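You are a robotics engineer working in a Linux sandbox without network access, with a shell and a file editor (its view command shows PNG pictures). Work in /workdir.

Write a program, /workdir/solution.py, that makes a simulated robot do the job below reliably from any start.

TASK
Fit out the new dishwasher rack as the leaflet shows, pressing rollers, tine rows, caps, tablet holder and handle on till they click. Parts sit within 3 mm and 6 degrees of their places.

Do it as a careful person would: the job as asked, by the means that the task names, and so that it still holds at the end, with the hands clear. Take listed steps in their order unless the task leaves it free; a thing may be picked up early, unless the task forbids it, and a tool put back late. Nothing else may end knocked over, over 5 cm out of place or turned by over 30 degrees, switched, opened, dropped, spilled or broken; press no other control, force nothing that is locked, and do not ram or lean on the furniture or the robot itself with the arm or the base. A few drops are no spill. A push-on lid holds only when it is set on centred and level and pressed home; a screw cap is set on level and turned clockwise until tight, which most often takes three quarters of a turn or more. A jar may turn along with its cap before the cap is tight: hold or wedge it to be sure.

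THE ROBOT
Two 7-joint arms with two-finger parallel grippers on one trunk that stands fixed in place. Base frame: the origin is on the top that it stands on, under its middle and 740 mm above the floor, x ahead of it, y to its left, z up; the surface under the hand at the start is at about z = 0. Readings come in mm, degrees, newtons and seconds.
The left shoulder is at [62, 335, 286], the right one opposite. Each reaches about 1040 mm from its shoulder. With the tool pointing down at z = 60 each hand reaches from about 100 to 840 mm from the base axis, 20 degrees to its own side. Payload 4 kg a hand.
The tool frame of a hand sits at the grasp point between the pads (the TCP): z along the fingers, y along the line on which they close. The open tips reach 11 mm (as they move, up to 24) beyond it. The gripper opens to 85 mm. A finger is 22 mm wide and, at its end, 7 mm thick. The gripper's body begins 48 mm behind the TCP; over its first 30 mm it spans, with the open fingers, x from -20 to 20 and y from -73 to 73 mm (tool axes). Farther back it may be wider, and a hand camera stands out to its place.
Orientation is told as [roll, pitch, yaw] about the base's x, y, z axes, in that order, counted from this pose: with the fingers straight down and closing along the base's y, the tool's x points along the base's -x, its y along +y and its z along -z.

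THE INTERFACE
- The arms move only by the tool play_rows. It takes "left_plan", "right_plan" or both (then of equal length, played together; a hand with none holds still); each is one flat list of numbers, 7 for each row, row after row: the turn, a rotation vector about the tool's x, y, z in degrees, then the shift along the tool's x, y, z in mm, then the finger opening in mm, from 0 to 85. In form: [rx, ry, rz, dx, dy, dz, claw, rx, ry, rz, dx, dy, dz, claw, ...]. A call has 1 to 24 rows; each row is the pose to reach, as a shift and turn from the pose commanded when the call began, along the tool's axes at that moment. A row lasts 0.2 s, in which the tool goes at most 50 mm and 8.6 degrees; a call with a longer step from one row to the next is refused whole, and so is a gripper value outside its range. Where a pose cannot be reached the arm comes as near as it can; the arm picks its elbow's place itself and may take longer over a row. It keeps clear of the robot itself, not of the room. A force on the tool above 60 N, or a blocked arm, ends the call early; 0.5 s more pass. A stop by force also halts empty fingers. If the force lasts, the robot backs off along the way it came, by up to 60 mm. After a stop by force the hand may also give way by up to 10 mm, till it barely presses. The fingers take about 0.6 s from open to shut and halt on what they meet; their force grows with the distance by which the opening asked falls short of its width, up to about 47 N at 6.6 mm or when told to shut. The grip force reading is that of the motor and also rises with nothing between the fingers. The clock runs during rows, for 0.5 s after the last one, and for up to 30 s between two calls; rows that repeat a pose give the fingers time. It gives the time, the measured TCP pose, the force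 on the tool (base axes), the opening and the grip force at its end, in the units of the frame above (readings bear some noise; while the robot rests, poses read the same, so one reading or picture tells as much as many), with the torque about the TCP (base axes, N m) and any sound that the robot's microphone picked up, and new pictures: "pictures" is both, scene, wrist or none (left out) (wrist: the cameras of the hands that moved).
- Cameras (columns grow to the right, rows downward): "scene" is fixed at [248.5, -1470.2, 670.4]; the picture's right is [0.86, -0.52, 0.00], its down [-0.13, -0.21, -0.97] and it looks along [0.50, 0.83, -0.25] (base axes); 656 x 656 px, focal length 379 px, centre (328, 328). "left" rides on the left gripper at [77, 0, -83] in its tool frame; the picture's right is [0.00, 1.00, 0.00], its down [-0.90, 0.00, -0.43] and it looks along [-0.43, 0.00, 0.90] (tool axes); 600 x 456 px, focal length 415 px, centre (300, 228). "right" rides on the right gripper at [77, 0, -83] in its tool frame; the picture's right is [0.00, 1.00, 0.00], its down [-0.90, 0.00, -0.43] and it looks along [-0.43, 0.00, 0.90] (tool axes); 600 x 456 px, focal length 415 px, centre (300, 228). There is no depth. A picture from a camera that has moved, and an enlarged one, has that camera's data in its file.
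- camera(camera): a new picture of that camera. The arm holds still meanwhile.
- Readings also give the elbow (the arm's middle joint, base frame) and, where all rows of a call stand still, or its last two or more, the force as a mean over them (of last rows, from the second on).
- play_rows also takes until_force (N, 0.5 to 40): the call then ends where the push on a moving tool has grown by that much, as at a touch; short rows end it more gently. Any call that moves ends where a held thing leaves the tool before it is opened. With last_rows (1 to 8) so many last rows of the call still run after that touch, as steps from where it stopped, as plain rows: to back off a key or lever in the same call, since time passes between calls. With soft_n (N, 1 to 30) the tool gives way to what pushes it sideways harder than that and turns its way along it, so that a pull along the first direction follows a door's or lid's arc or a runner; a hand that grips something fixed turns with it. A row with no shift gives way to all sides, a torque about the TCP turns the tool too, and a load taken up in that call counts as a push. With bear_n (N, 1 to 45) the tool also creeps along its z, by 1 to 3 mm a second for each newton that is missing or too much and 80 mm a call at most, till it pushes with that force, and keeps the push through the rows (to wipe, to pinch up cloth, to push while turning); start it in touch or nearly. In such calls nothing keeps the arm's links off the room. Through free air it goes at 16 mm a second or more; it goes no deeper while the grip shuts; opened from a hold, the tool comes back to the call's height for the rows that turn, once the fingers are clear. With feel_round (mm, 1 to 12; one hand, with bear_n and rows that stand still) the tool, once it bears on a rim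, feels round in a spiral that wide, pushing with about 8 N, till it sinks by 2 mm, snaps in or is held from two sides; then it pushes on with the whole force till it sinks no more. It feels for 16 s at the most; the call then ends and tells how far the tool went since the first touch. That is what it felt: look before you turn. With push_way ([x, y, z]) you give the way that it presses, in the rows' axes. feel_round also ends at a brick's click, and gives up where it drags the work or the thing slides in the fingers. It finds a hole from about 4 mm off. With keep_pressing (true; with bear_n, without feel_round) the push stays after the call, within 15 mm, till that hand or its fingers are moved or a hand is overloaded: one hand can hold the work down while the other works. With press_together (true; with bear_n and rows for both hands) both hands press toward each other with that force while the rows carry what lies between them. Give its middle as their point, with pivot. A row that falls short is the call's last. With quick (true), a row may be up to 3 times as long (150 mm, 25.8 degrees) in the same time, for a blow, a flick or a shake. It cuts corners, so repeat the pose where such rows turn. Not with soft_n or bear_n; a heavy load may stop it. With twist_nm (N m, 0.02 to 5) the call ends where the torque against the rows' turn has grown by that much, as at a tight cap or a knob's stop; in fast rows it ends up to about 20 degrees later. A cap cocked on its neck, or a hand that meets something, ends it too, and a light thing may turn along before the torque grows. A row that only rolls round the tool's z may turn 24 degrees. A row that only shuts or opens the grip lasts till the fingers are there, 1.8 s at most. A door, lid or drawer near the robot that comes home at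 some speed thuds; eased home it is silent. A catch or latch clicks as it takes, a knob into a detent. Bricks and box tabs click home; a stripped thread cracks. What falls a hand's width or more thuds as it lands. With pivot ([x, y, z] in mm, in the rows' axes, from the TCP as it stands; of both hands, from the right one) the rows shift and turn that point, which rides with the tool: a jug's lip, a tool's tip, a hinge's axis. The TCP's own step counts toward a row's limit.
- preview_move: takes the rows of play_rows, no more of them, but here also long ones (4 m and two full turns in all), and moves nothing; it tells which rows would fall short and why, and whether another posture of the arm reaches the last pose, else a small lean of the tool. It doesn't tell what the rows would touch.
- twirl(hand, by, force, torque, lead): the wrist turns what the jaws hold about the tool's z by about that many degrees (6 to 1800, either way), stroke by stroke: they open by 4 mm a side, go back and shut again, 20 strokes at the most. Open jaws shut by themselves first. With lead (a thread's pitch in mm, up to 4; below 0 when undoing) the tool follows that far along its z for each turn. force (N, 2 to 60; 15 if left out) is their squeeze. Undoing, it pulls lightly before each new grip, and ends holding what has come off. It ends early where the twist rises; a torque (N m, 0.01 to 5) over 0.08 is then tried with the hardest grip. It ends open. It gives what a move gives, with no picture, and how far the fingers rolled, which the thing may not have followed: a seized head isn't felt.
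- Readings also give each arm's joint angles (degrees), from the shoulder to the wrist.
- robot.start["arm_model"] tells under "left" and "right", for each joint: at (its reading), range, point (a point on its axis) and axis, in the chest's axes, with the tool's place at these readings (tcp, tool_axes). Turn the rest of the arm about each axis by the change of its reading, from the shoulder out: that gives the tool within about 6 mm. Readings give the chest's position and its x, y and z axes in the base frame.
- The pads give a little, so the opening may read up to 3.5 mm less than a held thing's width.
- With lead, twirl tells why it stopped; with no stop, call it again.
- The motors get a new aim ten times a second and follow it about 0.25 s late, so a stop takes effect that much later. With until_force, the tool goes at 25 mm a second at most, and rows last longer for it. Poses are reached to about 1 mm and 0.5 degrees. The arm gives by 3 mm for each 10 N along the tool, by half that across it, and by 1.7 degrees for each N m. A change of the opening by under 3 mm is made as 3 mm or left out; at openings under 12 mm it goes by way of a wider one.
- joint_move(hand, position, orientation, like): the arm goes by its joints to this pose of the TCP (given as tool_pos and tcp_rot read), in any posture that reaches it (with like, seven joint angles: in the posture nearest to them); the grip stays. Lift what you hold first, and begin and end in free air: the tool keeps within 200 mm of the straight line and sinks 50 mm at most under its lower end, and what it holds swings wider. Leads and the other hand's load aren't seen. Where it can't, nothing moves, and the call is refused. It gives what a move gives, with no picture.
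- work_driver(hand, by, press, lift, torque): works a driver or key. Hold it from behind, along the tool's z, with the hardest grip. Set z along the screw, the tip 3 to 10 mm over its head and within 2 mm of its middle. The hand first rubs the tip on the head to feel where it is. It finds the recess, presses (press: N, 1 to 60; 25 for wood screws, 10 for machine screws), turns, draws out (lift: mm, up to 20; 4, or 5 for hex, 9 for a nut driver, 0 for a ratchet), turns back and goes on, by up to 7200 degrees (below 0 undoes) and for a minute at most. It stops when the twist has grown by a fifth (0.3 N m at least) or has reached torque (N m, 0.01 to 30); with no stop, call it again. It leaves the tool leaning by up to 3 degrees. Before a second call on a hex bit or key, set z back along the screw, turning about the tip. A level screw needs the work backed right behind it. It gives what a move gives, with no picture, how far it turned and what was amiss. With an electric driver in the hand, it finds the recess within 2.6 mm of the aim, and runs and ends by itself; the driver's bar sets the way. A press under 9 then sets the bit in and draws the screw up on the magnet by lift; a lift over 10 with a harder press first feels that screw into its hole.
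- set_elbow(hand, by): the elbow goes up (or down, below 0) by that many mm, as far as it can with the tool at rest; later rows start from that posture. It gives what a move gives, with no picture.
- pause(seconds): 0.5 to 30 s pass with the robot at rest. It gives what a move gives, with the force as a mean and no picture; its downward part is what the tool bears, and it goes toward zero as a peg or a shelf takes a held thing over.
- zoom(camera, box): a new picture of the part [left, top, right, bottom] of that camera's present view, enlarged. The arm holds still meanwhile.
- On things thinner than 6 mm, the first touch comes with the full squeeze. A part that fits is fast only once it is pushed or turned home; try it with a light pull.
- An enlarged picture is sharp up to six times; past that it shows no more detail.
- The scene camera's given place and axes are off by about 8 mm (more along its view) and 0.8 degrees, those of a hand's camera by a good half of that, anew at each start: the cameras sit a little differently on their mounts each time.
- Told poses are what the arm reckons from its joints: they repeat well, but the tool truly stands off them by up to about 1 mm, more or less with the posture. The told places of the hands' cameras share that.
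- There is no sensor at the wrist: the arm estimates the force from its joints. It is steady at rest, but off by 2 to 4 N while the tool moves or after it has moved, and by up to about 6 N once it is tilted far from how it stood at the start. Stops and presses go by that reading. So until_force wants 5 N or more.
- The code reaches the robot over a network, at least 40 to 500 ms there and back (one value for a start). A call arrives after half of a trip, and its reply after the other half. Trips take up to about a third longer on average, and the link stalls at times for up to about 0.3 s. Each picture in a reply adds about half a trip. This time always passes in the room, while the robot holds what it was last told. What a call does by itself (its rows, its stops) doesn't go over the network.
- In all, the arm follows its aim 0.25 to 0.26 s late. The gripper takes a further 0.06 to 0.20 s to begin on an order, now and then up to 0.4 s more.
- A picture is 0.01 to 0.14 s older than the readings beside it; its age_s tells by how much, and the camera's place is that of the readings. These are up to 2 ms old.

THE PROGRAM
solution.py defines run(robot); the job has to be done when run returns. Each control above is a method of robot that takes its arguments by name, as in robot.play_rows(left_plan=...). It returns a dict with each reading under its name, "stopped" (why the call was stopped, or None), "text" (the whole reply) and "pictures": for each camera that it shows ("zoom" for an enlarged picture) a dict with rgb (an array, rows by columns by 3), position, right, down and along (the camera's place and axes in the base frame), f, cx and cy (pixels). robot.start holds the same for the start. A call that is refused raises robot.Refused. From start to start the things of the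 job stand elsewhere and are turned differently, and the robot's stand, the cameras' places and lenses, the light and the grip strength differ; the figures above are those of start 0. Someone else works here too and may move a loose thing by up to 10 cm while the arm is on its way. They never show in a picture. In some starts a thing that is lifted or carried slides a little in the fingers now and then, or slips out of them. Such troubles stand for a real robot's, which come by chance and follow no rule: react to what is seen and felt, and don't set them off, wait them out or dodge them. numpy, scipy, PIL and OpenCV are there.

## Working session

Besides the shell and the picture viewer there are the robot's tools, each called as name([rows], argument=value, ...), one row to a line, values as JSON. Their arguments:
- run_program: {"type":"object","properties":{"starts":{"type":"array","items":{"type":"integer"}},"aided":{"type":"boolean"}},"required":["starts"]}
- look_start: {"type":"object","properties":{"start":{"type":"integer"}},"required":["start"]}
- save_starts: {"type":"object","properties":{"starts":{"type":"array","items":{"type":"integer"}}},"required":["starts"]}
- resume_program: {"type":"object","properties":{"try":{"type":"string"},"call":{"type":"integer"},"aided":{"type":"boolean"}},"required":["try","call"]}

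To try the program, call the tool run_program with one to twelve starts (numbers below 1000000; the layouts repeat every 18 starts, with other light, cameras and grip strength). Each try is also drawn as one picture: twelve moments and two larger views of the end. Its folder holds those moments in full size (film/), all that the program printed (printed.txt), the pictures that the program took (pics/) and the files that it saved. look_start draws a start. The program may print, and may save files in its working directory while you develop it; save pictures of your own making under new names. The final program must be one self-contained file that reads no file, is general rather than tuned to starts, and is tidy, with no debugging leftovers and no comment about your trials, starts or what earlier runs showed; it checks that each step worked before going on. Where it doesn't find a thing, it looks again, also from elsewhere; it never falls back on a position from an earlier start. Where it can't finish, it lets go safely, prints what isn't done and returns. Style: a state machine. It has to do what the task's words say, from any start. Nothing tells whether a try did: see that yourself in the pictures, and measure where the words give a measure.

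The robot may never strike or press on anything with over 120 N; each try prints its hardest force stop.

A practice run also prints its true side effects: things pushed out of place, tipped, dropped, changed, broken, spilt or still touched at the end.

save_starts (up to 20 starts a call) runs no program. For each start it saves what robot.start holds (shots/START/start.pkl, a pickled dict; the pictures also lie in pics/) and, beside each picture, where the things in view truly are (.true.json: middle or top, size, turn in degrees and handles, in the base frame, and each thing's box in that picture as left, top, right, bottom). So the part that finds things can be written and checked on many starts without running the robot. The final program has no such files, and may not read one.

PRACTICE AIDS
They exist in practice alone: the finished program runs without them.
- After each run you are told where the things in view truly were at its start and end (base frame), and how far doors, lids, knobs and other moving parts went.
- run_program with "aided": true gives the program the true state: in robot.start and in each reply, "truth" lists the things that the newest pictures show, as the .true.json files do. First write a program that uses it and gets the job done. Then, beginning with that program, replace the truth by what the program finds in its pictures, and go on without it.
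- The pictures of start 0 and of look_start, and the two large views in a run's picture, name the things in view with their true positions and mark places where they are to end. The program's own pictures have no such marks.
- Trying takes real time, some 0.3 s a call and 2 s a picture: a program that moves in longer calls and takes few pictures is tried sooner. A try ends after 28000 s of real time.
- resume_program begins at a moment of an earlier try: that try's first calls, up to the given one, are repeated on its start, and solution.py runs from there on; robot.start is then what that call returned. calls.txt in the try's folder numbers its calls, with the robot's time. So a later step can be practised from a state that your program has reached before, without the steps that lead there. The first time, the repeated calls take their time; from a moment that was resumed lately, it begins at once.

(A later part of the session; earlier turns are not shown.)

```bash
cd /workdir && cat src/40_scene.py src/35_finding.py dev/debug.py dev/lg.sh dev/sum.sh dev/show.py dev/lib.py dev/p1.py dev/x1.py
```

```text
# ---------------------------------------------------------------- keeping track of the parts

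LOOSE = np.array([6, 6, 3, 8, 8, 10])
AT_REST = np.array([3, 3, 0.2, 0.1, 0.1, 5])
NUDGED = np.array([3, 3, 0.5, 0.15, 0.15, 1.5])
SURE, FAINT, GONE = 0.66, 0.45, 0.33


class Scene:
    """What is known of the bench: the large things, the loose parts and the parts that are fitted."""

    def __init__(self, rack, trays, leaflet):
        self.rack, self.trays = rack, trays
        self.tall = [Body("robot", ROBOT_FEET, np.eye(4))] + ([leaflet] if leaflet else [])
        self.loose, self.fitted = [], []

    def bodies(self, without=()):
        return [b for b in (self.rack, *self.trays, *self.tall, *self.loose, *self.fitted) if b not in without]

    def floor(self, spot):
        """The height of the surface on which something at this spot would rest."""
        if (np.abs(apply(inverse(self.rack.pose), spot)[:2]) < (126, 100)).all():
            return 9.0
        inside = [(np.abs(apply(inverse(tray.pose), spot)[:2]) < TRAY_SIZE / 2).all() for tray in self.trays]
        return TRAY_FLOOR if any(inside) else 0.0

    def near(self, spot, reach):
        """The bodies that may hide something at this spot."""
        return [b for b in self.bodies(self.trays) if norm(b.middle() - spot) < b.shape.reach + reach + 80]

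    def refit(self, part, views, reaches, without=None):
        others = [other for other in self.near(part.middle(), part.shape.reach) if other is not without]
        views = [view for view in views if view.inside(view.project(part.middle())[0], -60)]
        part.support = part.seen = 0
        if views:
            fit(views, [part], others, reaches)

    def guesses(self, kind, view, evidence, box):
        """The resting poses whose silhouettes match the evidence within a box of the picture best."""
        shape, centre = kind.shape, box[:2] + (box[2:] - 1) / 2
        spot = view.on_level(centre, shape.middle[2] * 0.7)
        cell = max(shape.reach / 45, 0.6) * view.f / view.project(spot)[1]
        half = int(1.15 * shape.reach / max(shape.reach / 45, 0.6)) + 9
        size = np.ceil(box[2:] / cell / 2).astype(int) + half
        warp = np.column_stack([np.eye(2) / cell, size - centre / cell])
        patch = cv2.warpAffine(cv2.GaussianBlur(evidence, (0, 0), 0.4 * cell), warp, tuple(2 * size + 1))
        peaks = []
        for rest in kind.rests:
            for yaw in kind.yaws(rest, 7.5 if shape.reach > 40 else 12):
                where = kind.resting(rest, yaw, spot * [1, 1, 0])
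                middle = apply(where, shape.middle)
                hulls = view.project(apply(where, shape.corners))[0] - view.project(middle)[0]
                stencil = silhouette(hulls / cell + half, (2 * half + 1,) * 2)
                _, best, _, at = cv2.minMaxLoc(match_outline(patch, stencil, 3.0))
                pixel = centre + (np.array(at) + half - size) * cell
                floor = self.floor(view.on_level(pixel, middle[2]))
                peaks.append((best, shifted(where, view.on_level(pixel, middle[2] + floor) - middle)))
        peaks.sort(key=lambda peak: -peak[0])
        chosen = []
        for score, where in peaks:
            alike = any(kind.same_turn(where, other) < 20 and apart(where, other)[0] < shape.reach / 2 for other in chosen)
            if len(chosen) < 4 and not alike and score > max(0.25, 0.75 * peaks[0][0]):
                chosen.append(where)
        return chosen

    def guesses_round(self, part, views):
        """Resting poses for whatever of a part's colour the views show about its place."""
        poses = []
        for view in views:
            alike = [other for other in self.loose + self.fitted if other.kind is part.kind]
            evidence = np.where(view.covered(alike + view.foreground, 2), np.float32(0.25), view.suits(part.shape.colour))
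            pixel, depth = view.project(part.middle())
            half = max(8, 0.45 * part.shape.reach) * view.f / depth
            poses += self.guesses(part.kind, view, evidence, np.r_[pixel - half, 2 * half, 2 * half])[:2]
        return poses

    def discover(self, kind, views):
        """Adds the parts of a kind that the views plainly show and that are not known yet; gives back doubtful finds."""
        doubtful = []
        for view in views:
            suits = view.suits(kind.shape.colour)
            rows, columns = np.mgrid[:view.size[1], :view.size[0]]
            spots = view.on_level(np.dstack([columns, rows]), 10.0)
            pixel_area = (view.project(spots)[1] / view.f) ** 2
            known = [b for b in self.loose + self.fitted if b.kind is kind] + self.tall + view.foreground
            known += [self.rack] if kind is ROW else []
            blind = view.covered(known, 1.5 + view.f / 300) | ~on_bench(spots)
            tried = np.zeros_like(blind)
            for _ in range(14):
                solid = ((suits > 0.5) & ~blind & ~tried).astype(np.uint8)
                count, labels, boxes, _ = cv2.connectedComponentsWithStats(cv2.morphologyEx(solid, cv2.MORPH_CLOSE, np.ones((3, 3))))
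                areas = np.bincount(labels.ravel(), pixel_area.ravel(), count) / kind.area
                areas[0] = 0
                areas[areas > 12] = 0
                if areas.max() < 0.3:
                    break
                blob = int(areas.argmax())
                evidence = np.where(blind, np.float32(0.25), suits)
                best = self.identify(kind, self.guesses(kind, view, evidence, boxes[blob, :4]), views)
                if best and best.support > SURE and not self.overlaps(best):
                    best.is_sure = True
                    self.loose.append(best)
                    blind |= view.covered([best], 1.5 + view.f / 300)
                else:
                    doubtful += [best] if best and best.support > FAINT else []
                    tried |= labels == blob
        return doubtful

    def identify(self, kind, poses, views, hint=np.zeros(3)):
        """The part, fitted from one of these poses or turned end for end, that suits the views best.

        The hint is the direction in which its top is thought to point.
        """
        def tried(where):
            part = Body(kind, kind.shape, where, LOOSE)
            self.refit(part, views, (5, 2.5, 1.2))
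            likely = 0.1 * hint @ part.pose[:3, 2] if hint.any() else -kind.topples * (part.pose[2, 2] < -0.7)
            return part.support + likely + right_way_round(part, views, self.near(part.middle(), 0)), part

        options = [tried(where) for where in poses]
        if not options:
            return None
        best = max(options, key=lambda option: option[0])
        return max(best, tried(kind.end_for_end(best[1].pose)), key=lambda option: option[0])[1]

    def level(self, part, views):
        """Refines a part's pose, and takes it to be at rest on the floor if the views bear that out."""
        part.expect(part.pose, LOOSE)
        self.refit(part, views, (1.2, 0.6))
        level = part.kind.nearest_rest(part.pose)[1]
        sink = apply(level, part.shape.skin)[:, 2].min() - self.floor(part.middle())
        if part.kind.same_turn(level, part.pose) < 10 and abs(sink) < 2.5:
            rested = Body(part.kind, part.shape, shifted(level, -sink * Z), AT_REST)
            self.refit(rested, views, (1.2, 0.6), part)
            if rested.support > part.support - 0.04:
                part.pose, part.support = rested.pose, rested.support

    def overlaps(self, part):
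        others = [other for other in self.near(part.middle(), 0) if other is not part]
        return any((other.distance(part.skin()) < -1.5).mean() > 0.1 for other in others)

    def missing(self, kind):
        return len(kind.seats) - sum(part.kind is kind for part in self.loose + self.fitted)

    def update(self, views, spared=None):
        """Refits the loose parts that the views show, forgets those that are gone, and looks for any that are missing."""
        for part in list(self.loose):
            showing = [view for view in views if view.shows(part, self.near(part.middle(), 0)) > 0.7]
            if showing and part is not spared:
                part.expect(part.pose, LOOSE)
                self.refit(part, showing, (3, 1.2))
                if part.support < (GONE if part.is_sure else FAINT) or self.overlaps(part):
                    self.loose.remove(part)
                part.is_sure = part.support > (FAINT if part.is_sure else SURE)
        doubtful = [part for part in self.loose if not part.is_sure]
        self.loose = [part for part in self.loose if part.is_sure]
        for kind in LEAFLET_ORDER:
            doubtful += self.discover(kind, views) if self.missing(kind) > 0 else []
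        for part in sorted(doubtful, key=lambda part: -part.support):
            if self.missing(part.kind) > 0 and not self.overlaps(part):
                self.loose.append(part)

    def follow_rack(self, views, reaches=(4, 1.5, 0.6), others=()):
        """Refits the rack, with the fitted parts on it, and tells whether it was found near its last place."""
        before = self.rack.pose
        self.rack.expect(standing(before), NUDGED)
        fit(views, [self.rack], [*self.tall, *self.loose, *self.fitted, *others], reaches)
        found = self.rack.support > FAINT
        self.move_rack(self.rack.pose if found else before)
        return found

    def move_rack(self, where):
        self.rack.pose = where
        for part in self.fitted:
            part.pose = where @ part.seat


# ---------------------------------------------------------------- finding the large things

MAP_CELL = 2.5
STANDING = np.array([20, 20, 0.4, 0.15, 0.15, 8])


def standing(where):
    """The nearest pose that stands flat on the bench."""
    return pose(where[:3, 3] * [1, 1, 0], turn(Z, heading(where[:3, 0])))


def bench_map(views, colour, height):
    """How well each spot of the bench, as the views show it at this height, suits a colour."""
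    ticks = [np.arange(low - 250, high + 250, MAP_CELL) for low, high in zip(BENCH_LOW, BENCH_HIGH)]
    spots = np.stack([*np.meshgrid(*ticks), np.full((len(ticks[1]), len(ticks[0])), height)], -1) @ BENCH_AXES.T
    total, count = 0.0, 0.3
    for view in views:
        pixels = view.project(spots)[0].astype(np.float32)
        clear = (~view.covered(view.foreground, 4)).astype(np.float32)
        total = total + cv2.remap(view.suits(colour) * clear, pixels, None, cv2.INTER_LINEAR)
        count = count + cv2.remap(clear, pixels, None, cv2.INTER_LINEAR)
    return (total / count).astype(np.float32), spots


def likely_places(views, colour, height, footprint, yaws, blur, most):
    """The poses on the bench at which a footprint, given as convex pieces, matches the views best."""
    evidence, spots = bench_map(views, colour, height)
    half = int((np.linalg.norm(footprint[..., :2], axis=-1).max() + 3 * blur) / MAP_CELL)
    evidence = cv2.copyMakeBorder(evidence, *[half] * 4, cv2.BORDER_CONSTANT)
    peaks = []
    for yaw in yaws:
        stencil = silhouette((footprint @ turn(Z, yaw).T)[..., :2] / MAP_CELL + half, (2 * half + 1,) * 2)
        score = match_outline(evidence, stencil, blur / MAP_CELL) * on_bench(spots)
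        for _ in range(2):
            _, best, _, (column, row) = cv2.minMaxLoc(score)
            peaks.append((best, pose(spots[row, column] * [1, 1, 0], BENCH_AXES @ turn(Z, yaw))))
            cv2.circle(score, (column, row), half, 0, -1)
    places = []
    for _, where in sorted(peaks, key=lambda peak: -peak[0]):
        if len(places) < most and all(apart(where, other) > (80, 0) or apart(where, other)[1] > 30 for other in places):
            places.append(where)
    return places


def fitted(name, shape, places, views, others=(), reaches=(10, 4, 1.5)):
    """A body at each of these places after a fit, the best supported first."""
    bodies = [Body(name, shape, where, STANDING) for where in places]
    for body in bodies:
        fit(views, [body], others, reaches)
    return sorted(bodies, key=lambda body: -body.support)


def find_rack(views, others=()):
    low = RACK.corners[RACK.corners[..., 2].max(1) < 21]
    places = likely_places(views, "grey", 8.0, low, range(0, 360, 4), 9.0, 4)
    return fitted("rack", RACK, places, views, others, (6, 3, 1.5))[0]


def find_trays(views):
    places = likely_places(views, "green", 10.0, TRAY.corners, range(-90, 90, 3), 15.0, 4)
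    trays = []
    for tray in fitted("tray", TRAY, places, views):
        if tray.support > 0.5 and all(apart(tray.pose, other.pose)[0] > 200 for other in trays):
            trays.append(tray)
    return trays


def find_leaflet(views):
    places = likely_places(views, "white", 15.0, LEAFLET.corners * [1.05, 1, 1], range(-30, 31, 3), 20.0, 2)
    return fitted("leaflet", LEAFLET, places, views, (), (30, 12, 4))[0]


# ======== debug
import pickle, time, traceback, sys
np.set_printoptions(precision=1,suppress=True,linewidth=200)
DEG=np.array([1,1,1,57.3,57.3,57.3])
LOG=open('log.txt','w')
def log(*a): print(*a,file=LOG,flush=True)
_print=print
def print(*a,**k):
    _print(*a,**k)
    if 'file' not in k: _print('>>>',*a,file=LOG,flush=True)
class Spy:
    def __init__(s,r): s.r=r; s.n=0; s.truth=None; s.start=r.start; s.Refused=r.Refused; s.t=0
    def __getattr__(s,k):
        f=getattr(s.r,k)
        def g(**kw):
            s.n+=1; rep=f(**kw); s.t=rep.get('t',s.t)
            if rep.get('truth'): s.truth=rep['truth']
            if k!='camera' and 'left_tool_pos' in rep:
                ex={a:b for a,b in rep.items() if (' ' in a and 'joint' not in a and 'chest' not in a and 'so far' not in a and 'mean f' not in a and 'stopped in' not in a and 'allow' not in a) or a in('heard','stopped') and b}
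                log('    #%d %s %s n=%d p%s F%s w%.1f/%.0f %s'%(s.n,k[:4],{a:b for a,b in kw.items() if 'plan' not in a} or '',len(kw.get('left_plan',()))//7,np.array(rep['left_tool_pos']),np.array(rep['left_wrist_force']),rep['left_finger_gap'],rep['left_grip_force'],ex or ''))
                j=np.array(rep['left_joint angles']); s.j=j
                if JOB and JOB[0].scene:
                    el=np.array(rep['left_elbow']); d=JOB[0].scene.tall[-1].distance(SHOULDER+np.linspace(.1,1,20)[:,None]*(el-SHOULDER)).min()
                    if d<85 or abs(j[2])>25 and j[1]>30: log('      LINK %.0f j%s'%(d,j))
            elif k=='camera': log('    #%d camera'%s.n)
            return rep
        return g
def nm(b): return getattr(b.kind,'name',b.kind)
_fit=fit
def fit(views,bodies,others=(),reaches=(3.0,1.2,0.6),calibrate=False):
    _fit(views,bodies,others,reaches,calibrate)
    caller=sys._getframe(1).f_code.co_name
    if caller=='refit': caller=sys._getframe(2).f_code.co_name
    if caller=='tried' and bodies[0].in_hand: caller='held'
    if caller in('fitted',) or (caller=='tried' and sys._getframe(3).f_code.co_name!='inspect' and sys._getframe(4).f_code.co_name!='inspect' and sys._getframe(5).f_code.co_name!='inspect'): return
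    for b in bodies:
        if caller=='update' and b.support>.7: continue
        ex=''
        if caller=='tried': ex='z%s hol %s'%(b.pose[:3,2],np.array([(1 if m[3] else -1)*h*100 for v in views for m in b.shape.marks for h in [v.unevenness(b,m,[])] if h is not None]))
        log('      fit %s %s sup %.2f n%d d%s at%s %s'%(caller,nm(b),b.support,b.seen,difference(b.pose,b.anchor)*DEG,b.middle(),ex))
def desc(kind,p):
    if not p: return 'NONE'
    a,b=p.start@p.grip,p.end@p.grip
    f=lambda t:'%d%s/%d'%(angle_between(t[:3,2],-Z),'u' if t[2,0]>0 else 'd',abs(np.degrees(np.arcsin(t[2,1]))))
    return '%s%.1f h%d %s>%s g%d,%d part-in-tool %s pick %s place %s'%('S' if p.is_seating else 'r%d:'%kind.nearest_rest(p.end)[0],p.cost,kind.holds.index(p.hold),f(a),f(b),p.start_gap,p.end_gap,apply(inverse(p.grip),p.hold.middle),a[:3,3],b[:3,3])
_picture=Hand.picture
def picture(self):
    v=_picture(self); v.n=self.robot.n; v.gap=self.width; SEEN.append(v); return v
Hand.picture=picture
SEEN=[]; JOB=[]
def lite(b): return None if b is None else (nm(b),b.pose,b.in_hand)
def run(robot):
    robot=Spy(robot); job=Job(robot); JOB.append(job); state=job.park; t0=time.process_time(); R=[]
    if ONLY: job.open_seats=[s for s in job.open_seats if s[0] in ONLY]
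    try:
        while state:
            name=state.__name__; log('== %s  #%d t=%.0f cpu=%.0f'%(name,robot.n,robot.t,time.process_time()-t0))
            held=job.hand.held
            state=job.advance(state)
            if name=='prepare': log('   plan',desc(job.kind,job.plan))
            if name in('insert',) and job.hand.held: log('   off goal',difference(job.hand.tool,job.goal())*DEG)
            if name=='survey' and job.scene: log('   cam',difference(job.hand.camera.mount,job.hand.camera.told)*DEG,job.hand.camera.lens,[(nm(b)[-4:],round(b.support,2)) for b in job.scene.bodies() ])
            if name in('inspect','verify') and robot.truth and job.part:
                T=robot.truth['things'] if isinstance(robot.truth,dict) else robot.truth
                t=min(T,key=lambda t:norm(job.part.middle()-t['centre'])); log('   truth',t['name'],job.part.middle()-t['centre'],t['tilt'],'mine %.0f'%angle_between(job.part.pose[:3,2],Z),t['foot_top_z'])
            if job.scene:
                c=job.hand.camera
                R.append(dict(state=name,n=robot.n,views=[(v.n,v.gap,v.tool) for v in SEEN],cam=(c.told,c.mount,c.lens,c.cast),loose=[lite(b) for b in job.scene.loose],fitted=[lite(b) for b in job.scene.fitted],big=[lite(b) for b in [job.scene.rack,*job.scene.trays,*job.scene.tall]],held=lite(job.hand.held or held),part=lite(job.part),seats=len(job.open_seats)))
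                pickle.dump(R,open('rec.pkl','wb'))
            del SEEN[:]
            if STOP and len(job.open_seats)<=STOP: break
    except Exception:
        log(traceback.format_exc()); _print(traceback.format_exc()[-700:])
STOP=0; ONLY=None
#!/bin/bash
# usage: lg.sh run from to [all]
f=$(ls -d /workdir/runs/$1* | tail -1)/log.txt
awk -v a=$2 -v b=$3 '{ if (match($0,/#[0-9]+/)) n=substr($0,RSTART+1,RLENGTH-1)+0; if (n>=a && n<=b) print }' $f | { [ -z "$4" ] && grep -v "fit tried" || cat; } | sed "s/{'left_mean force.*//; s/{'until_force': \([0-9]*\).0}/u\1/; s/{'stopped': .stopped in row \([0-9]*\) (left hand): the force on the tool changed by as much[^'\"]*/TOUCH row \1/; s/ \+/ /g" | sed "s/'hardest press.*//; s/'stops so far.*//; s/.s line, as far.*//" | cut -c1-190
#!/bin/bash
# compact digest: plans, messages, truth
f=$(ls -d /workdir/runs/$1* | tail -1)/log.txt
awk -v a=${2:-0} -v b=${3:-99999} '{ if (match($0,/#[0-9]+/)) n=substr($0,RSTART+1,RLENGTH-1)+0; if (n>=a && n<=b && ($0 ~ /^>>>|   plan |   truth |off goal|Error|line [0-9]+, in/)) print n, $0 }' $f | sed 's/ part-in-tool.*//; s/ \+/ /g; s/truth [a-z]* /T /' | tr '\n' ';' | sed 's/>>> fitted/\n>>> fitted/g' | sed 's/\[ /[/g; s/ \]/]/g'; echo
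exec(open('/workdir/dev/lib.py').read())
run=Run(sys.argv[1]); ims=[]; mode=sys.argv[2]
for n in map(int,sys.argv[3:]):
    V,S,part,held=run.load(n); v=[v for v in V if v.n==n][0]
    tgt=held if held and run.rec(n)['state'] not in('grasp','release','verify','inspect') else part
    if mode=='full': im=draw(v,[b for b in [S.rack,*S.loose,*S.fitted]+([tgt] if tgt and tgt not in S.loose+S.fitted else [])])
    elif mode=='raw': im=draw(v,[])
    elif mode=='rawpart':
        px,_=v.project(apply(v.place(tgt),tgt.shape.skin)); lo=np.maximum(px.min(0)-30,0).astype(int); hi=(px.max(0)+30).astype(int); im=draw(v,[],(),3,(*lo,*hi))
    else: im=around(v,tgt,3,30,[b for b in S.bodies(S.trays) if b is not part])
    im=np.ascontiguousarray(im); cv2.putText(im,str(n),(5,18),0,.6,(255,255,255),2); ims.append(im)
cv2.imwrite('/tmp/s.png',sheet(ims,1800))
import glob as _g
for f in sorted(_g.glob('/workdir/src/*.py'))+['/workdir/dev/util.py']: exec(compile(open(f).read(),f,'exec'))
def truths(P):
    T={}
    for p in P:
        for t in p['truth'] or []:
            if not any(n==t['name'] and norm(np.subtract(c,t['centre']))<6 for n,c in T): T[t['name'],tuple(t['centre'])]=t
    return list(T.values())
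def load(s):
    m,P=pickle.load(open(f'/workdir/data/survey{s}.pkl','rb')); cam=Camera(m); V=[View(p,cam,85) for p in P]; cam.balance(V[:4]); return cam,V,truths(P)
DEG=np.array([1,1,1,57.3,57.3,57.3])
def loadbig(s):
    cam,V,T=load(s); m,tools,r,tr,lf=pickle.load(open(f'/workdir/data/big{s}.pkl','rb')); cam.mount=m
    for v,t in zip(V,tools): v.tool=t
    return cam,V,T,Body('rack',RACK,r,STANDING),[Body('tray',TRAY,p,STANDING) for p in tr],Body('leaflet',LEAFLET,lf,STANDING)
KINDS={k.name:k for k in LEAFLET_ORDER}
BIG={'rack':RACK,'tray':TRAY,'robot':ROBOT_FEET,'leaflet':LEAFLET}
def body(l):
    if l is None: return None
    n,p,h=l; k=KINDS.get(n); return Body(k or n,k.shape if k else BIG[n],p,LOOSE,h)
class Run:
    def __init__(s,name):
        s.dir=sorted(_g.glob(f'/workdir/runs/{name}*'))[-1]; s.R=pickle.load(open(s.dir+'/rec.pkl','rb'))
        s.files=sorted(_g.glob(s.dir+'/pics/*_left.png'),key=lambda f:int(f.split('/')[-1].split('_')[0]))[1:]
        ns=[int(l.split('#')[1].split()[0]) for l in open(s.dir+'/log.txt') if l.strip().endswith('camera')]
        s.file=dict(zip(ns,s.files[-len(ns):]))
    def rec(s,n): return [r for r in s.R if any(v[0]==n for v in r['views'])][0]
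    def load(s,r):
        if isinstance(r,int): r=s.rec(r)
        c=Camera(r['cam'][0]); c.mount,c.lens,c.cast=r['cam'][1:]
        V=[]
        for n,gap,tool in r['views']:
            f=s.file[n]; j=json.load(open(f[:-3]+'json')); j['rgb']=cv2.imread(f)[...,::-1]
            v=View(j,c,gap); v.tool=tool; v.n=n; V.append(v)
        big=[body(b) for b in r['big']]; S=Scene(big[0],[b for b in big if b.kind=='tray'],big[-1]); S.loose=[body(b) for b in r['loose']]; S.fitted=[body(b) for b in r['fitted']]
        for b in S.fitted: b.seat=inverse(S.rack.pose)@b.pose
        part=body(r['part'])
        for b in S.loose+S.fitted:
            if part and b.kind is part.kind and np.allclose(b.pose,part.pose): part=b
        return V,S,part,body(r['held'])
exec(open('/workdir/dev/lib.py').read())
KINDS={k.name:k for k in LEAFLET_ORDER}
def desc(kind,p):
    if not p: return 'NONE'
    a,b=p.start@p.grip,p.end@p.grip
    f=lambda t:'%d%s/%d'%(angle_between(t[:3,2],-Z),'u' if t[2,0]>0 else 'd',abs(np.degrees(np.arcsin(t[2,1]))))
    return '%s%.1f h%d %s>%s g%d,%d'%('S' if p.is_seating else 'r%d:'%kind.nearest_rest(p.end)[0],p.cost,kind.holds.index(p.hold),f(a),f(b),p.start_gap,p.end_gap)
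for s in map(int,sys.argv[1:]):
    cam,V,T,rack,trays,leaf=loadbig(s); S=Scene(rack,trays,leaf)
    for n,p in pickle.load(open(f'/workdir/data/parts{s}.pkl','rb')):
        k=KINDS[n]; b=Body(k,k.shape,p,LOOSE)
        r,lev=k.nearest_rest(p)
        if k is CUP: lev=pose(b.middle()-k.shape.middle)
        if apart(lev,p)[1]<9 or k in (CAP,CUP,HANDLE) or k.same_turn(lev,p)<9:
            b.pose=shifted(lev,Z*(S.floor(b.middle())-apply(lev,k.shape.skin)[:,2].min()))
        S.loose.append(b)
    print('start',s)
    for k in LEAFLET_ORDER:
        out=[]; t0=time.time()
        for seat in k.seats:
            P=sorted([b for b in S.loose if b.kind is k],key=lambda b:(k.nearest_rest(b.pose)[0],norm(b.middle()-SHOULDER)))
            if not P: continue
            part=P[0]; txt=''
            for i in range(4):
                p=plan_move(S,part,rack.pose@seat); txt+=desc(k,p)+' '
                if not p or p.is_seating: break
                part.pose=p.end
            part.pose=rack.pose@seat; S.loose.remove(part); S.fitted.append(part); out.append(txt)
        print('  ',k.name[-7:],'%.0fs'%(time.time()-t0),'| '.join(out))
np.set_printoptions(precision=1,suppress=True,linewidth=200)
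class A(Arm):
    def read(s,r): Arm.read(s,r); s.tq=np.array(r['left_torque'])
def run(robot):
    a=A(robot,'left'); a.gap=29.0
    t0=a.tool.copy()
    def tr():
        T=robot.camera(camera='left')['truth']; T=T['things'] if isinstance(T,dict) else T
        print([(t['name'][:4],t['centre'],t['tilt'],t['foot_top_z']) for t in T if 'tablet' in t['name'] or 'frame' in t['name']])
    t=shifted(t0,(-.5,.3,0)); a.move(t,step=5.0); a.settle(t)
    f0=a.force; q0=a.tq
    a.move(shifted(a.tool,-14*Z),step=1.0,until_force=6.0)
    def show(k): print(k,difference(a.tool,t0)*[1,1,1,57.3,57.3,57.3],'dF',a.force-f0,'dT',(a.tq-q0)*1000,a.heard,a.width)
    show('touch'); tr()
    a.shift(-4*Z); show('push')
    peg=np.array([511,489,18.])
    for ax,ang in ((X,2),(X,-4),(X,2),(Y,2),(Y,-4),(Y,2)):
        a.move(pose(peg)@pose(rotation=turn(ax,ang))@pose(-peg)@a.tool); show((ax,ang))
    tr()
    for k in range(5):
        a.shift(-1.5*Z+0.1*(a.force-f0)*[1,1,0]); show(k)
        if a.heard: break
    tr()
```

```bash
cd /workdir && cat src/30_vision.py; ls runs; cat dev/sub.py
```

```text
# ---------------------------------------------------------------- seeing

def ramp(v, low, high):
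    return np.clip((v - low) / (high - low), 0, 1)


# For each colour: the ranges of log(red / green), log(green / blue) and brightness, each with soft ends.
ANY = (-999, -998, 998, 999)
COLOURS = {
    "grey": ((-0.14, -0.07, 0.06, 0.11), (-0.25, -0.15, 0.03, 0.10), (30, 60, 998, 999)),
    "white": ((-0.13, -0.06, 0.06, 0.10), (-0.12, -0.05, 0.07, 0.13), (70, 125, 998, 999)),
    "black": ((-0.14, -0.08, 0.08, 0.13), (-0.28, -0.19, 0.07, 0.11), (-2, -1, 90, 170)),
    "red": ((0.30, 0.55, 9, 10), (-0.3, -0.15, 0.20, 0.32), ANY),
    "orange": ((0.22, 0.36, 0.95, 1.1), (0.18, 0.30, 9, 10), ANY),
    "yellow": ((-0.15, -0.03, 0.24, 0.34), (0.32, 0.48, 9, 10), ANY),
    "teal": ((-9, -8, -0.40, -0.27), (-0.2, -0.08, 0.12, 0.2), ANY),
    "blue": (ANY, (-9, -8, -0.28, -0.14), ANY),
    "green": ((-0.42, -0.32, -0.06, 0.0), (0.02, 0.08, 0.3, 0.4), ANY),
    "wood": ((0.02, 0.06, 0.32, 0.40), (0.06, 0.10, 0.42, 0.50), (60, 90, 998, 999)),
}
WOOD = np.array([172.0, 147.0, 118.0])


def likeness(rgb, colour):
    """From 0 to 1, how well each pixel suits a colour. Black may take on a tint from its surroundings."""
    red, green, blue = np.moveaxis(np.log(np.maximum(rgb, 0) + (40 if colour == "black" else 8)), -1, 0)
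    suits = 1.0
    for value, (a, b, c, d) in zip((red - green, green - blue, rgb.mean(-1)), COLOURS[colour]):
        suits = suits * np.minimum(ramp(value, a, b), ramp(value, d, c))
    return suits


def on_bench(points):
    local = (points @ BENCH_AXES)[..., :2]
    return ((local > BENCH_LOW) & (local < BENCH_HIGH)).all(-1)


def silhouette(hulls, size):
    """A picture, from 0 to 1, of convex pieces that are given by their pixels."""
    canvas = np.zeros((size[1], size[0]), np.uint8)
    for hull in np.round(np.clip(hulls, -2e4, 2e4) * 16).astype(np.int32):
        cv2.fillConvexPoly(canvas, cv2.convexHull(hull), 1, cv2.LINE_8, 4)
    return canvas.astype(np.float32)


def match_outline(evidence, stencil, blur):
    """At each place, how well the evidence fills the stencil and ends at its border: 1 is best."""
    kernel = stencil - cv2.GaussianBlur(stencil, (0, 0), blur)
    return cv2.matchTemplate(evidence, kernel / (kernel * stencil).sum(), cv2.TM_CCORR)


def hidden_from(eye, points, things):
    """Which points lie behind any of the things, each of which is a shape and its pose."""
    hidden, rays, grow = np.zeros(len(points), bool), unit(points - eye), 0.8
    for shape, place in things:
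        back, middle = inverse(place), apply(place, shape.middle) - eye
        near = ~hidden & (np.linalg.norm(np.cross(rays, middle), axis=1) < shape.reach + grow)
        if near.any():
            hidden[near] = shape.entries(apply(back, eye), apply(back, points[near]), -grow).min(0) < 1
    return hidden


def disc(radius):
    return cv2.getStructuringElement(cv2.MORPH_ELLIPSE, (2 * round(radius) + 1,) * 2)


class Camera:
    """The hand camera: its pose in the tool frame as told and as measured, its lens's scale and its colour cast."""

    def __init__(self, mount):
        self.told, self.mount = mount, mount
        self.lens, self.cast = 1.0, np.ones(3, np.float32)

    def balance(self, views):
        """Takes the colour cast from the bench's wood."""
        pixels = np.vstack([view.rgb[::4, ::4].reshape(-1, 3) for view in views])
        cast = np.median(pixels[likeness(pixels, "wood") > 0.5], 0) / WOOD
        self.cast = (cast / cast.mean()).astype(np.float32)


def picture_pose(picture):
    axes = np.column_stack([picture["right"], picture["down"], picture["along"]])
    return pose(picture["position"], Rotation.from_matrix(axes).as_matrix())


class View:
    """One picture, with the pose of the tool that it was taken from, and the fingers and their load in front."""

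    def __init__(self, picture, camera, gap, held=None):
        self.camera = camera
        self.told = self.tool = picture_pose(picture) @ inverse(camera.told)
        self.rgb = cv2.GaussianBlur(picture["rgb"].astype(np.float32), (0, 0), 0.7)
        self.focal, self.centre = picture["f"], np.array([picture["cx"], picture["cy"]]) - 0.5
        self.size = np.array(self.rgb.shape[1::-1])
        self.foreground = [Body("fingers", finger_shape(round(gap)), np.eye(4), in_hand=True)] + ([held] if held else [])

    @property
    def f(self):
        return self.focal * self.camera.lens

    def eye(self):
        return self.tool @ self.camera.mount

    def place(self, body):
        return self.tool @ body.pose if body.in_hand else body.pose

    def project(self, points):
        local = apply(inverse(self.eye()), points)
        depth = np.maximum(local[..., 2], 1.0)
        return local[..., :2] / depth[..., None] * self.f + self.centre, depth

    def inside(self, pixels, border=2):
        return ((pixels > border) & (pixels < self.size - 1 - border)).all(-1)

    def rays(self, pixels):
        flat = (np.asarray(pixels, float) - self.centre) / self.f
        return np.concatenate([flat, np.ones_like(flat[..., :1])], -1) @ self.eye()[:3, :3].T

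    def on_level(self, pixels, height):
        """Where the rays through these pixels meet a level plane."""
        rays, origin = self.rays(pixels), self.eye()[:3, 3]
        return origin + rays * ((height - origin[2]) / np.minimum(rays[..., 2:], -1e-3))

    def colours(self, pixels):
        """The colours, freed of the cast, at a 2-d array of pixels."""
        found = cv2.remap(self.rgb, pixels.astype(np.float32), None, cv2.INTER_LINEAR, borderMode=cv2.BORDER_REPLICATE)
        return found / self.camera.cast

    def suits(self, colour):
        return likeness(self.rgb / self.camera.cast, colour).astype(np.float32)

    def covered(self, bodies, grow=0.0):
        """The pixels that the bodies take up, and those within so many pixels of them."""
        hulls = [self.project(apply(self.place(body), body.shape.corners)) for body in bodies]
        mask = silhouette([h for pixels, depth in hulls for h in pixels[depth.max(1) > 1]] or np.zeros((0, 1, 2)), self.size)
        return cv2.dilate(mask, disc(grow)) > 0

    def hidden(self, points, bodies):
        return hidden_from(self.eye()[:3, 3], points, [(body.shape, self.place(body)) for body in bodies])

    def shows(self, body, others):
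        """The share of a body that lies in the picture with nothing before it."""
        points = apply(self.place(body), body.shape.skin[::max(1, len(body.shape.skin) // 60)])
        others = [other for other in [*others, *self.foreground] if other is not body]
        return (self.inside(self.project(points)[0]) & ~self.hidden(points, others)).mean()

    def unevenness(self, body, mark, others):
        """How uneven the light is within a mark on a body, or None if the view does not show the mark."""
        centre, normal, radius, _ = mark
        place, ticks = self.place(body), np.linspace(-1, 1, 13)
        grid = np.array([(a, b, 1) for a in ticks for b in ticks if a * a + b * b < 1.1])
        points = apply(place, centre + radius * grid[:, :2] @ frame_along(normal)[:, :2].T)
        pixels = self.project(points)[0]
        clear = self.inside(pixels) & ~self.hidden(points, [*others, *self.foreground])
        if clear.mean() < 0.7 or unit(self.eye()[:3, 3] - apply(place, centre)) @ place[:3, :3] @ normal < 0.3:
            return None
        light = self.colours(pixels[None, clear]).sum(-1)[0]
        return (light - grid[clear] @ np.linalg.lstsq(grid[clear], light, rcond=None)[0]).std() / (light.mean() + 30)


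def right_way_round(body, views, others):
    """Above zero as far as the views show holes where a body has them, and closed faces where it has those."""
    found = {True: [], False: []}
    for view, mark in itertools.product(views, body.shape.marks):
        value = view.unevenness(body, mark, others)
        found[mark[3]] += [] if value is None else [value]
    holes, faces = (np.mean(found[is_hole] or [0.08]) for is_hole in (True, False))
    return float(np.clip(holes - faces, -0.2, 0.2))


class Body:
    """A shape at a pose, in the base frame or in the hand. A fit holds it near its anchor, by its spread."""

    def __init__(self, kind, shape, where, spread=None, in_hand=False):
        self.kind, self.shape, self.in_hand = kind, shape, in_hand
        self.support, self.is_sure, self.setbacks, self.seat, self.is_turned = 0.0, False, 0, None, False
        self.expect(where, spread)

    def expect(self, where, spread):
        self.pose = self.anchor = where
        self.spread = None if spread is None else np.r_[spread[:3], np.radians(spread[3:])]

    def middle(self):
        return apply(self.pose, self.shape.middle)

    def skin(self):
        return apply(self.pose, self.shape.skin)

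    def distance(self, points):
        return self.shape.distance(apply(inverse(self.pose), points))


class Outline:
    """The edge points of a body that a view shows, and the picture's edges on the lines across them."""

    def __init__(self, view, body, others, reach):
        self.view, self.body, shape, place = view, body, body.shape, view.place(body)
        eye = apply(inverse(place), view.eye()[:3, 3])
        local, out, rim, crease = shape.edge_points(eye)
        ray = unit(local - eye)
        dotted = np.isin(shape.piece, shape.dots)
        shown = (rim | crease) & (np.abs((ray * shape.tangent).sum(1)) < 0.95) & ~(dotted & ((ray * shape.face_a).sum(1) > -0.3))
        index = np.flatnonzero(shown & view.inside(view.project(apply(place, local))[0], 4))
        entries = shape.entries(eye, local[index], 0.15)
        entries[shape.piece[index], np.arange(len(index))] = np.inf
        index = index[entries.min(0) > 1]
        index = index[~view.hidden(apply(place, local[index]), [b for b in others if b is not body])]
        self.index, self.points = index, apply(place, local[index])
        beside = local[index] + (0.6 + 0.45 * shape.radius[index] * (shape.side[index] == 0))[:, None] * out[index]
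        self.dotted = dotted[index]
        self.outer = rim[index] & np.isinf(shape.entries(eye, beside).min(0)) | self.dotted
        self.pixels, depth = view.project(self.points)
        self.scale = view.f / depth
        along, outward = (view.project(apply(place, local[index] + 0.1 * v[index]))[0] - self.pixels
                          for v in (shape.tangent, out))
        self.normal = unit(along[:, ::-1] * [1, -1])
        self.normal *= np.where((self.normal * outward).sum(1) < 0, -1, 1)[:, None]
        self.pull = (self.normal @ view.eye()[:3, :2].T
                     - ((self.pixels - view.centre) * self.normal).sum(1)[:, None] / view.f * view.eye()[:3, 2])
        self.pull *= self.scale[:, None]
        if len(index):
            self.search(reach)

    def search(self, reach):
        """Finds the likeliest edges on each line: their offsets in pixels and their weights."""
        half = int(min(reach * np.median(self.scale), 90)) + 6
        line = self.pixels[:, None] + np.arange(-half, half + 1)[:, None] * self.normal[:, None]
        aside = 1.3 * self.normal[:, None, ::-1] * [1, -1]
        colour = sum(self.view.colours(line + k * aside) for k in (-1, 0, 1)) / 3
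        level = np.sqrt(colour + 6)
        slope = np.zeros(colour.shape[:2])
        slope[:, 1:-1] = np.linalg.norm(level[:, 2:] - level[:, :-2], axis=2)
        own = np.where(self.dotted[:, None], ramp(colour.mean(2), 55, 110), likeness(colour, self.body.shape.colour))
        inner, beyond = np.maximum(np.roll(own, 2, 1), np.roll(own, 3, 1)), np.roll(own, -2, 1)
        fitting = np.where(self.outer[:, None], (0.15 + 0.85 * inner) * (1 - 0.65 * beyond), 0.02 + 0.5 * inner * beyond)
        before, after = np.roll(slope, 1, 1), np.roll(slope, -1, 1)
        weight = slope ** 2 / (slope ** 2 + 0.3) * fitting * (slope >= before) * (slope > after)
        weight[:, :2] = weight[:, -2:] = 0
        weight *= self.view.inside(line, 1)
        offset = np.arange(-half, half + 1) + 0.5 * (after - before) / np.maximum(2 * slope - before - after, 1e-3)
        best = np.argsort(-weight, 1)[:, :5]
        self.offset, self.weight = np.take_along_axis(offset, best, 1), np.take_along_axis(weight, best, 1)

    def motion(self, centre, axes=np.eye(3)):
        """How far each point moves along its line for a step about this centre, along these axes."""
        return np.hstack([self.pull @ axes, np.cross(self.points - centre, self.pull) @ axes])

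    def match(self, moved, width):
        """For points moved by so many pixels: the offset of the edge that each is drawn to, and how firmly."""
        width = np.maximum(width * self.scale, 0.8)
        share = self.weight * np.exp(-0.5 * ((self.offset - moved[:, None]) / width[:, None]) ** 2)
        total = share.sum(1)
        return (share * self.offset).sum(1) / (total + 1e-9), total / (total + 0.15) / np.maximum(width, 0.2 * self.scale) ** 2, total

    def backing(self, moved):
        """For each point of the outer outline, from 0 to 1, how plainly an edge lies there."""
        options = [np.minimum(self.match(moved + swell, 0.35)[2][self.outer] / 0.4, 1) for swell in (-0.5, 0, 0.5)]
        return max(options, key=np.sum)


def fit(views, bodies, others=(), reaches=(3.0, 1.2, 0.6), calibrate=False):
    """Moves the bodies till their outlines lie on the pictures' edges, and notes the support that each has.

    Blur may swell or shrink a whole outline a little, which the fit allows for. With calibrate, the camera's
    mount and lens and the small errors of the arm at each view are found along with the bodies.
    """
    camera = views[0].camera
    mount, size = 6 * len(bodies), 6 * len(bodies) + (7 + 6 * len(views) if calibrate else 0)
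    for reach in reaches:
        lines = []
        for v, view in enumerate(views):
            for b, body in enumerate(bodies):
                line = Outline(view, body, [*bodies, *others, *view.foreground], reach)
                if len(line.index) < 6:
                    continue
                rows, eye = np.zeros((len(line.index), size)), view.eye()
                axes = view.tool[:3, :3] if body.in_hand else np.eye(3)
                rows[:, 6 * b:6 * b + 6] = line.motion(view.place(body)[:3, 3], axes)
                if calibrate:
                    rows[:, mount:mount + 6] = -line.motion(eye[:3, 3], view.tool[:3, :3])
                    rows[:, mount + 6 * v + 6:mount + 6 * v + 12] = -line.motion(view.tool[:3, 3])
                    rows[:, -1] = ((line.pixels - view.centre) * line.normal).sum(1)
                lines.append((line, rows))
        priors = [(difference(body.anchor, body.pose), body.spread) for body in bodies]
        if calibrate:
            priors.append((difference(camera.told, camera.mount), MOUNT_SPREAD))
            priors += [(difference(view.told, view.tool), ARM_SPREAD) for view in views]
            priors.append(([1 - camera.lens], [LENS_SPREAD]))
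        home, firmness = np.concatenate([p[0] for p in priors]), np.concatenate([p[1] for p in priors]) ** -2.0
        step = np.zeros(size)
        for width in reach * np.array([0.6, 0.6, 0.45, 0.45, 0.3, 0.3, 0.2, 0.2]):
            normal, right = np.diag(firmness), firmness * home
            for line, rows in lines:
                target, firm, _ = line.match(rows @ step, width)
                firm = firm * min(1.0, 120 / len(firm))
                swell = firm * line.outer / math.sqrt((firm * line.outer).sum() + SWELL_SPREAD ** -2)
                normal = normal + rows.T @ (rows * firm[:, None]) - np.outer(swell @ rows, swell @ rows)
                right = right + rows.T @ (firm * target) - (swell @ rows) * (swell @ target)
            step = np.linalg.solve(normal, right)
        for b, body in enumerate(bodies):
            body.pose = nudged(body.pose, step[6 * b:6 * b + 6])
            found = [line.backing(rows @ step) for line, rows in lines if line.body is body]
            found = np.concatenate(found + [np.zeros(3)])
            body.support, body.seen = float(found.mean()), len(found) - 3
        if calibrate:
            camera.mount, camera.lens = nudged(camera.mount, step[mount:mount + 6]), camera.lens + step[-1]
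            for v, view in enumerate(views):
                view.tool = nudged(view.tool, step[mount + 6 * v + 6:mount + 6 * v + 12])


LENS_SPREAD, SWELL_SPREAD = 0.01, 0.4
MOUNT_SPREAD = np.r_[4.0, 4.0, 7.0, np.radians([0.6, 0.6, 0.6])]
ARM_SPREAD = np.r_[0.4, 0.4, 0.4, np.radians([0.06, 0.06, 0.06])]
002_start1
003_start0
004_start0
005_start0
006_start0
007_start0
007_start5
008_start0
009_start0
010_start0
011_start0
012_start1
012_start10
012_start11
012_start12
012_start2
012_start3
012_start4
012_start5
012_start6
012_start7
012_start8
012_start9
013_start13
013_start14
013_start15
013_start16
013_start17
014_start0
015_start0
015_start2
016_start0
016_start2
017_start2
018_start0
018_start1
018_start4
018_start7
019_start4
020_start4
021_start4
def sub(f,a,b,n=1):
    f='/workdir/'+f if '/' in f else __import__('glob').glob('/workdir/src/'+f+'*')[0]
    s=open(f).read(); assert s.count(a)==n,(f,a,s.count(a)); open(f,'w').write(s.replace(a,b))
```

View /workdir/start0/pics/000_scene.png

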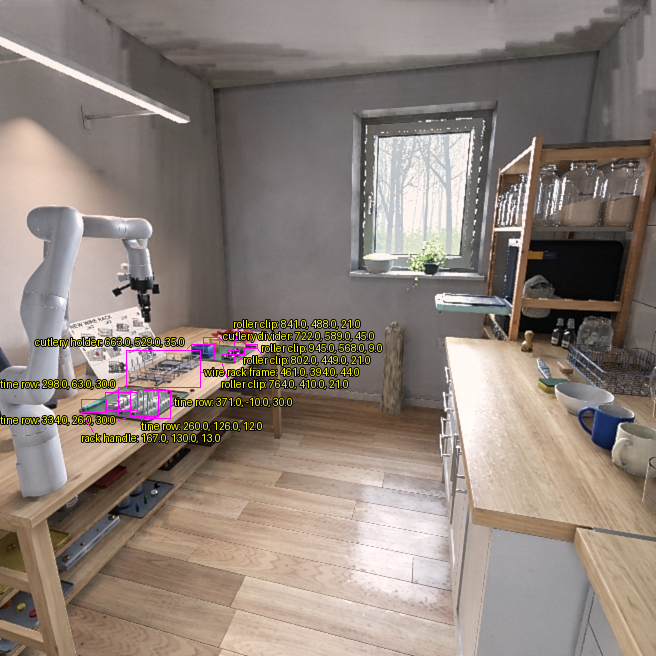

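```bash
cd /workdir && dev/lg.sh 018_start7 112 150 | cut -c1-170
```

```text
 #112 play n=24 p[671.2 607. 135.1] F[-2.4 -0.3 -2.4] w85.2/0 
 LINK 85 j[-38.7 60.1 -19.8 44.6 0. 75.6 38.6]
 #113 play n=4 p[707.1 623.2 148.7] F[-1.3 -3. -1.3] w85.2/0 
 LINK 82 j[-38.9 63.3 -18.8 36.2 -5.2 77. 25.7]
 #114 camera
 #115 play n=18 p[678.6 570.4 144.8] F[ 0.9 -2. -0.5] w85.2/0 
 LINK 94 j[-44.1 47.3 -35.2 79.9 28.5 37.9 107.1]
 #116 camera
 fit level cutlery divider sup 0.97 n248 d[ 0. -0. -0. -0. -0. 0.] at[722.2 587.8 44.2] 
 fit level cutlery divider sup 0.97 n248 d[-0. 0. -0.6 0.1 0. -0. ] at[722.2 587.8 44.4] 
 truth cutlery divider [-0.8 -0.2 -0.6] 0 mine 0 [4.0, 86.0]
== prepare #116 t=261 cpu=17
 plan S0.1 h1 7u/0>7u/0 g24,24 part-in-tool [ 0. -0. 19.5] pick [719.8 586.9 91.7] place [501.1 488.8 101.1]
== grasp #116 t=261 cpu=21
 #117 play n=20 p[719.6 587.3 152.1] F[-1.5 -0.7 -3.7] w85.2/0 
 #118 camera
 fit grasp cutlery divider sup 0.89 n106 d[ 0. 0.1 -0.1 -0.1 -0. 0.2] at[722.2 588. 44.2] 
 #119 play n=1 p[719.6 587.3 151.9] F[-1.5 -0.8 -3.6] w24.1/0 
 #120 play u7 n=9 p[720. 586.9 115.9] F[ 0.8 -0.5 -0.5] w24.1/0 
 #121 play u7 n=8 p[719.5 587.3 92.2] F[-0.9 -2.2 -0.3] w24.1/0 
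 #122 play n=2 p[719.7 587.4 92.7] F[-0.9 -2. -0.3] w24.1/0 
 #123 play n=2 p[719.7 587.3 91.2] F[-1. -1.5 -1.1] w24.1/0 
 #124 play n=1 p[719.8 587.3 91.4] F[-0.9 -1.7 -1. ] w16.0/34 
 #125 play u15 n=4 p[719.8 587.5 106.5] F[-0.2 -2.3 -5.9] w16.0/34 
== carry #125 t=282 cpu=22
 #126 play n=10 p[500.3 489.1 191. ] F[ 2.3 -2.2 -2. ] w16.0/35 
 #127 play u7 n=3 p[501.8 488.7 184.7] F[ 0.9 -2.5 -1.8] w16.0/34 
 #128 camera
 fit held cutlery divider sup 0.96 n84 d[-0.7 0.2 0.7 -0.1 -0. 0.1] at[-4.3 0.1 48. ] 
 fit held cutlery divider sup 0.96 n84 d[-0.8 0.2 0.9 -0.1 -0.1 0.1] at[-4.4 0.1 48.2] 
 fit follow_rack rack sup 0.87 n810 d[-0.4 0.2 -0. -0. 0.1 -0. ] at[457. 401. 44.] 
== align #128 t=287 cpu=22
 #129 play u7 n=5 p[501.4 488.8 169.5] F[ 0.6 -1.2 -0.4] w16.0/35 
 #130 camera
 fit held cutlery divider sup 0.94 n84 d[-0.7 0.2 0.7 -0.1 -0.1 0.2] at[-4.3 0.1 48. ] 
 fit held cutlery divider sup 0.94 n84 d[-0.8 0.2 0.9 -0.1 -0.1 0.2] at[-4.4 0.1 48.1] 
 fit follow_rack rack sup 0.84 n754 d[ 0. -0.1 -0. -0.1 0.1 0. ] at[457. 400.9 44. ] 
== insert #130 t=289 cpu=22
 #131 play n=3 p[500.8 489.3 163.9] F[ 0.2 -1.4 -1.3] w16.0/34 
 #132 play n=2 p[501.1 489.2 163.9] F[ 0.1 -2. -2.4] w16.0/34 
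 #133 play u7 n=19 p[501.8 489.3 157. ] F[ 0.7 -0.6 -4. ] w16.0/34 TOUCH row 5
 #134 play {'bear_n': 12.0, 'feel_round': 4.0, 'push_way': [-0.1270646086013505, 0.006924673291822479, 0.991870270822141]} n=2 p[499.2 490.6 149.8] F[ 3.3 -3.8 4.7] w15.6
 #135 play u7 n=15 p[501.8 492. 141.6] F[ 0.3 -2.1 -1.3] w16.0/33 TOUCH row 5
 #136 play {'bear_n': 12.0, 'feel_round': 4.0, 'push_way': [-0.14262893370551163, 0.0034549638011730846, 0.9897702008522793]} n=2 p[516.5 494.5 126. ] F[-0.1 -1.2 -1.3] w
 #137 play u7 n=9 p[516.5 494.9 126. ] F[ 0.9 -0.7 -2. ] w16.0/34 TOUCH row 3
 #138 play {'bear_n': 12.0, 'feel_round': 4.0, 'push_way': [-0.1529858362840381, 0.008623810051193965, 0.9881907527378885]} n=2 p[516.2 494.3 122.1] F[0. 0.2 7. ] w16.0/3
 #139 play n=7 p[514.8 494.3 177.5] F[-0.1 -1.4 -4.2] w16.0/35 
>>> cutlery divider: it did not go on its seat
 off goal [13.6 5.2 75.7 0.8 -1. 8. ]
== put_aside #139 t=351 cpu=22
== carry #139 t=351 cpu=22
 #140 play n=10 p[691.6 561.9 191.1] F[-0.6 -1.5 -2.3] w16.0/35 
 #141 play u7 n=4 p[692.3 562.6 177.5] F[-0.2 -1.6 -2.2] w16.0/34 
 #142 camera
 fit held cutlery divider sup 0.01 n84 d[-0.1 0.1 -0.6 0.2 -0. -0.6] at[-3.8 0.2 46.6] 
 fit held cutlery divider sup 0.02 n85 d[ 2.1 0. -5.8 0.2 -1.6 2.5] at[-0.4 0.4 41.6] 
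 fit held cutlery divider sup 0.19 n53 d[-1.5 0. -0.7 1.8 2.2 -3. ] at[-6.5 0. 45.8] 
 fit held cutlery divider sup 0.02 n85 d[ 2.1 0. -5.8 0.2 -1.6 2.5] at[-0.4 0.4 41.6] 
 fit held cutlery divider sup 0.08 n109 d[-2.7 0.3 -1.9 0.6 -4.4 8.2] at[-3.2 -0.8 44.5] 
 fit held cutlery divider sup 0.10 n59 d[-0.7 -0.1 3.3 0.1 4.2 -0.4] at[-7.8 -0.2 55. ] 
 fit held cutlery divider sup 0.01 n92 d[ 1.1 -0.1 -1.9 0. 1.9 3.9] at[-4.7 0.2 51.1] 
 fit held cutlery divider sup 0.01 n94 d[-2.2 -0. -4. 0.4 -4.7 2.7] at[-3.4 -0.3 48.3] 
 fit held cutlery divider sup 0.05 n57 d[2.2 0.2 0.5 1. 5.9 1.4] at[-6.8 1.3 57.6] 
 fit held cutlery divider sup 0.02 n96 d[-0.2 0.1 1.2 0.4 3.6 -0.9] at[-8.1 0.3 60.1] 
 fit held cutlery divider sup 0.02 n96 d[ 0.7 -0.1 1.6 -0.3 -1.2 0.2] at[-3.8 -0.4 60.5] 
== set_down #142 t=356 cpu=22
 #143 play u7 n=18 p[691.1 562.9 95.9] F[ 1.5 -2.2 -0.4] w16.0/35 
 #144 play u7 n=7 p[691.4 562.8 88.9] F[ 0.7 -2. -0.8] w16.0/35 
 #145 play n=1 p[691.5 562.8 89.1] F[ 1. -1.8 0.1] w24.4/0 
 #146 play n=5 p[691.7 563. 114.2] F[ 0.3 -1. -3.3] w24.4/0 
 #147 play n=3 p[691.3 563.2 148.7] F[-0.6 -2.5 -2.8] w24.4/0 
 #148 play n=1 p[691.4 563.1 148.8] F[-0.6 -2.6 -2.6] w85.2/0 
== inspect #148 t=368 cpu=22
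 #149 play n=3 p[702. 572.2 152.1] F[-1.3 -0.5 -1.5] w85.2/0 
 #150 camera
```

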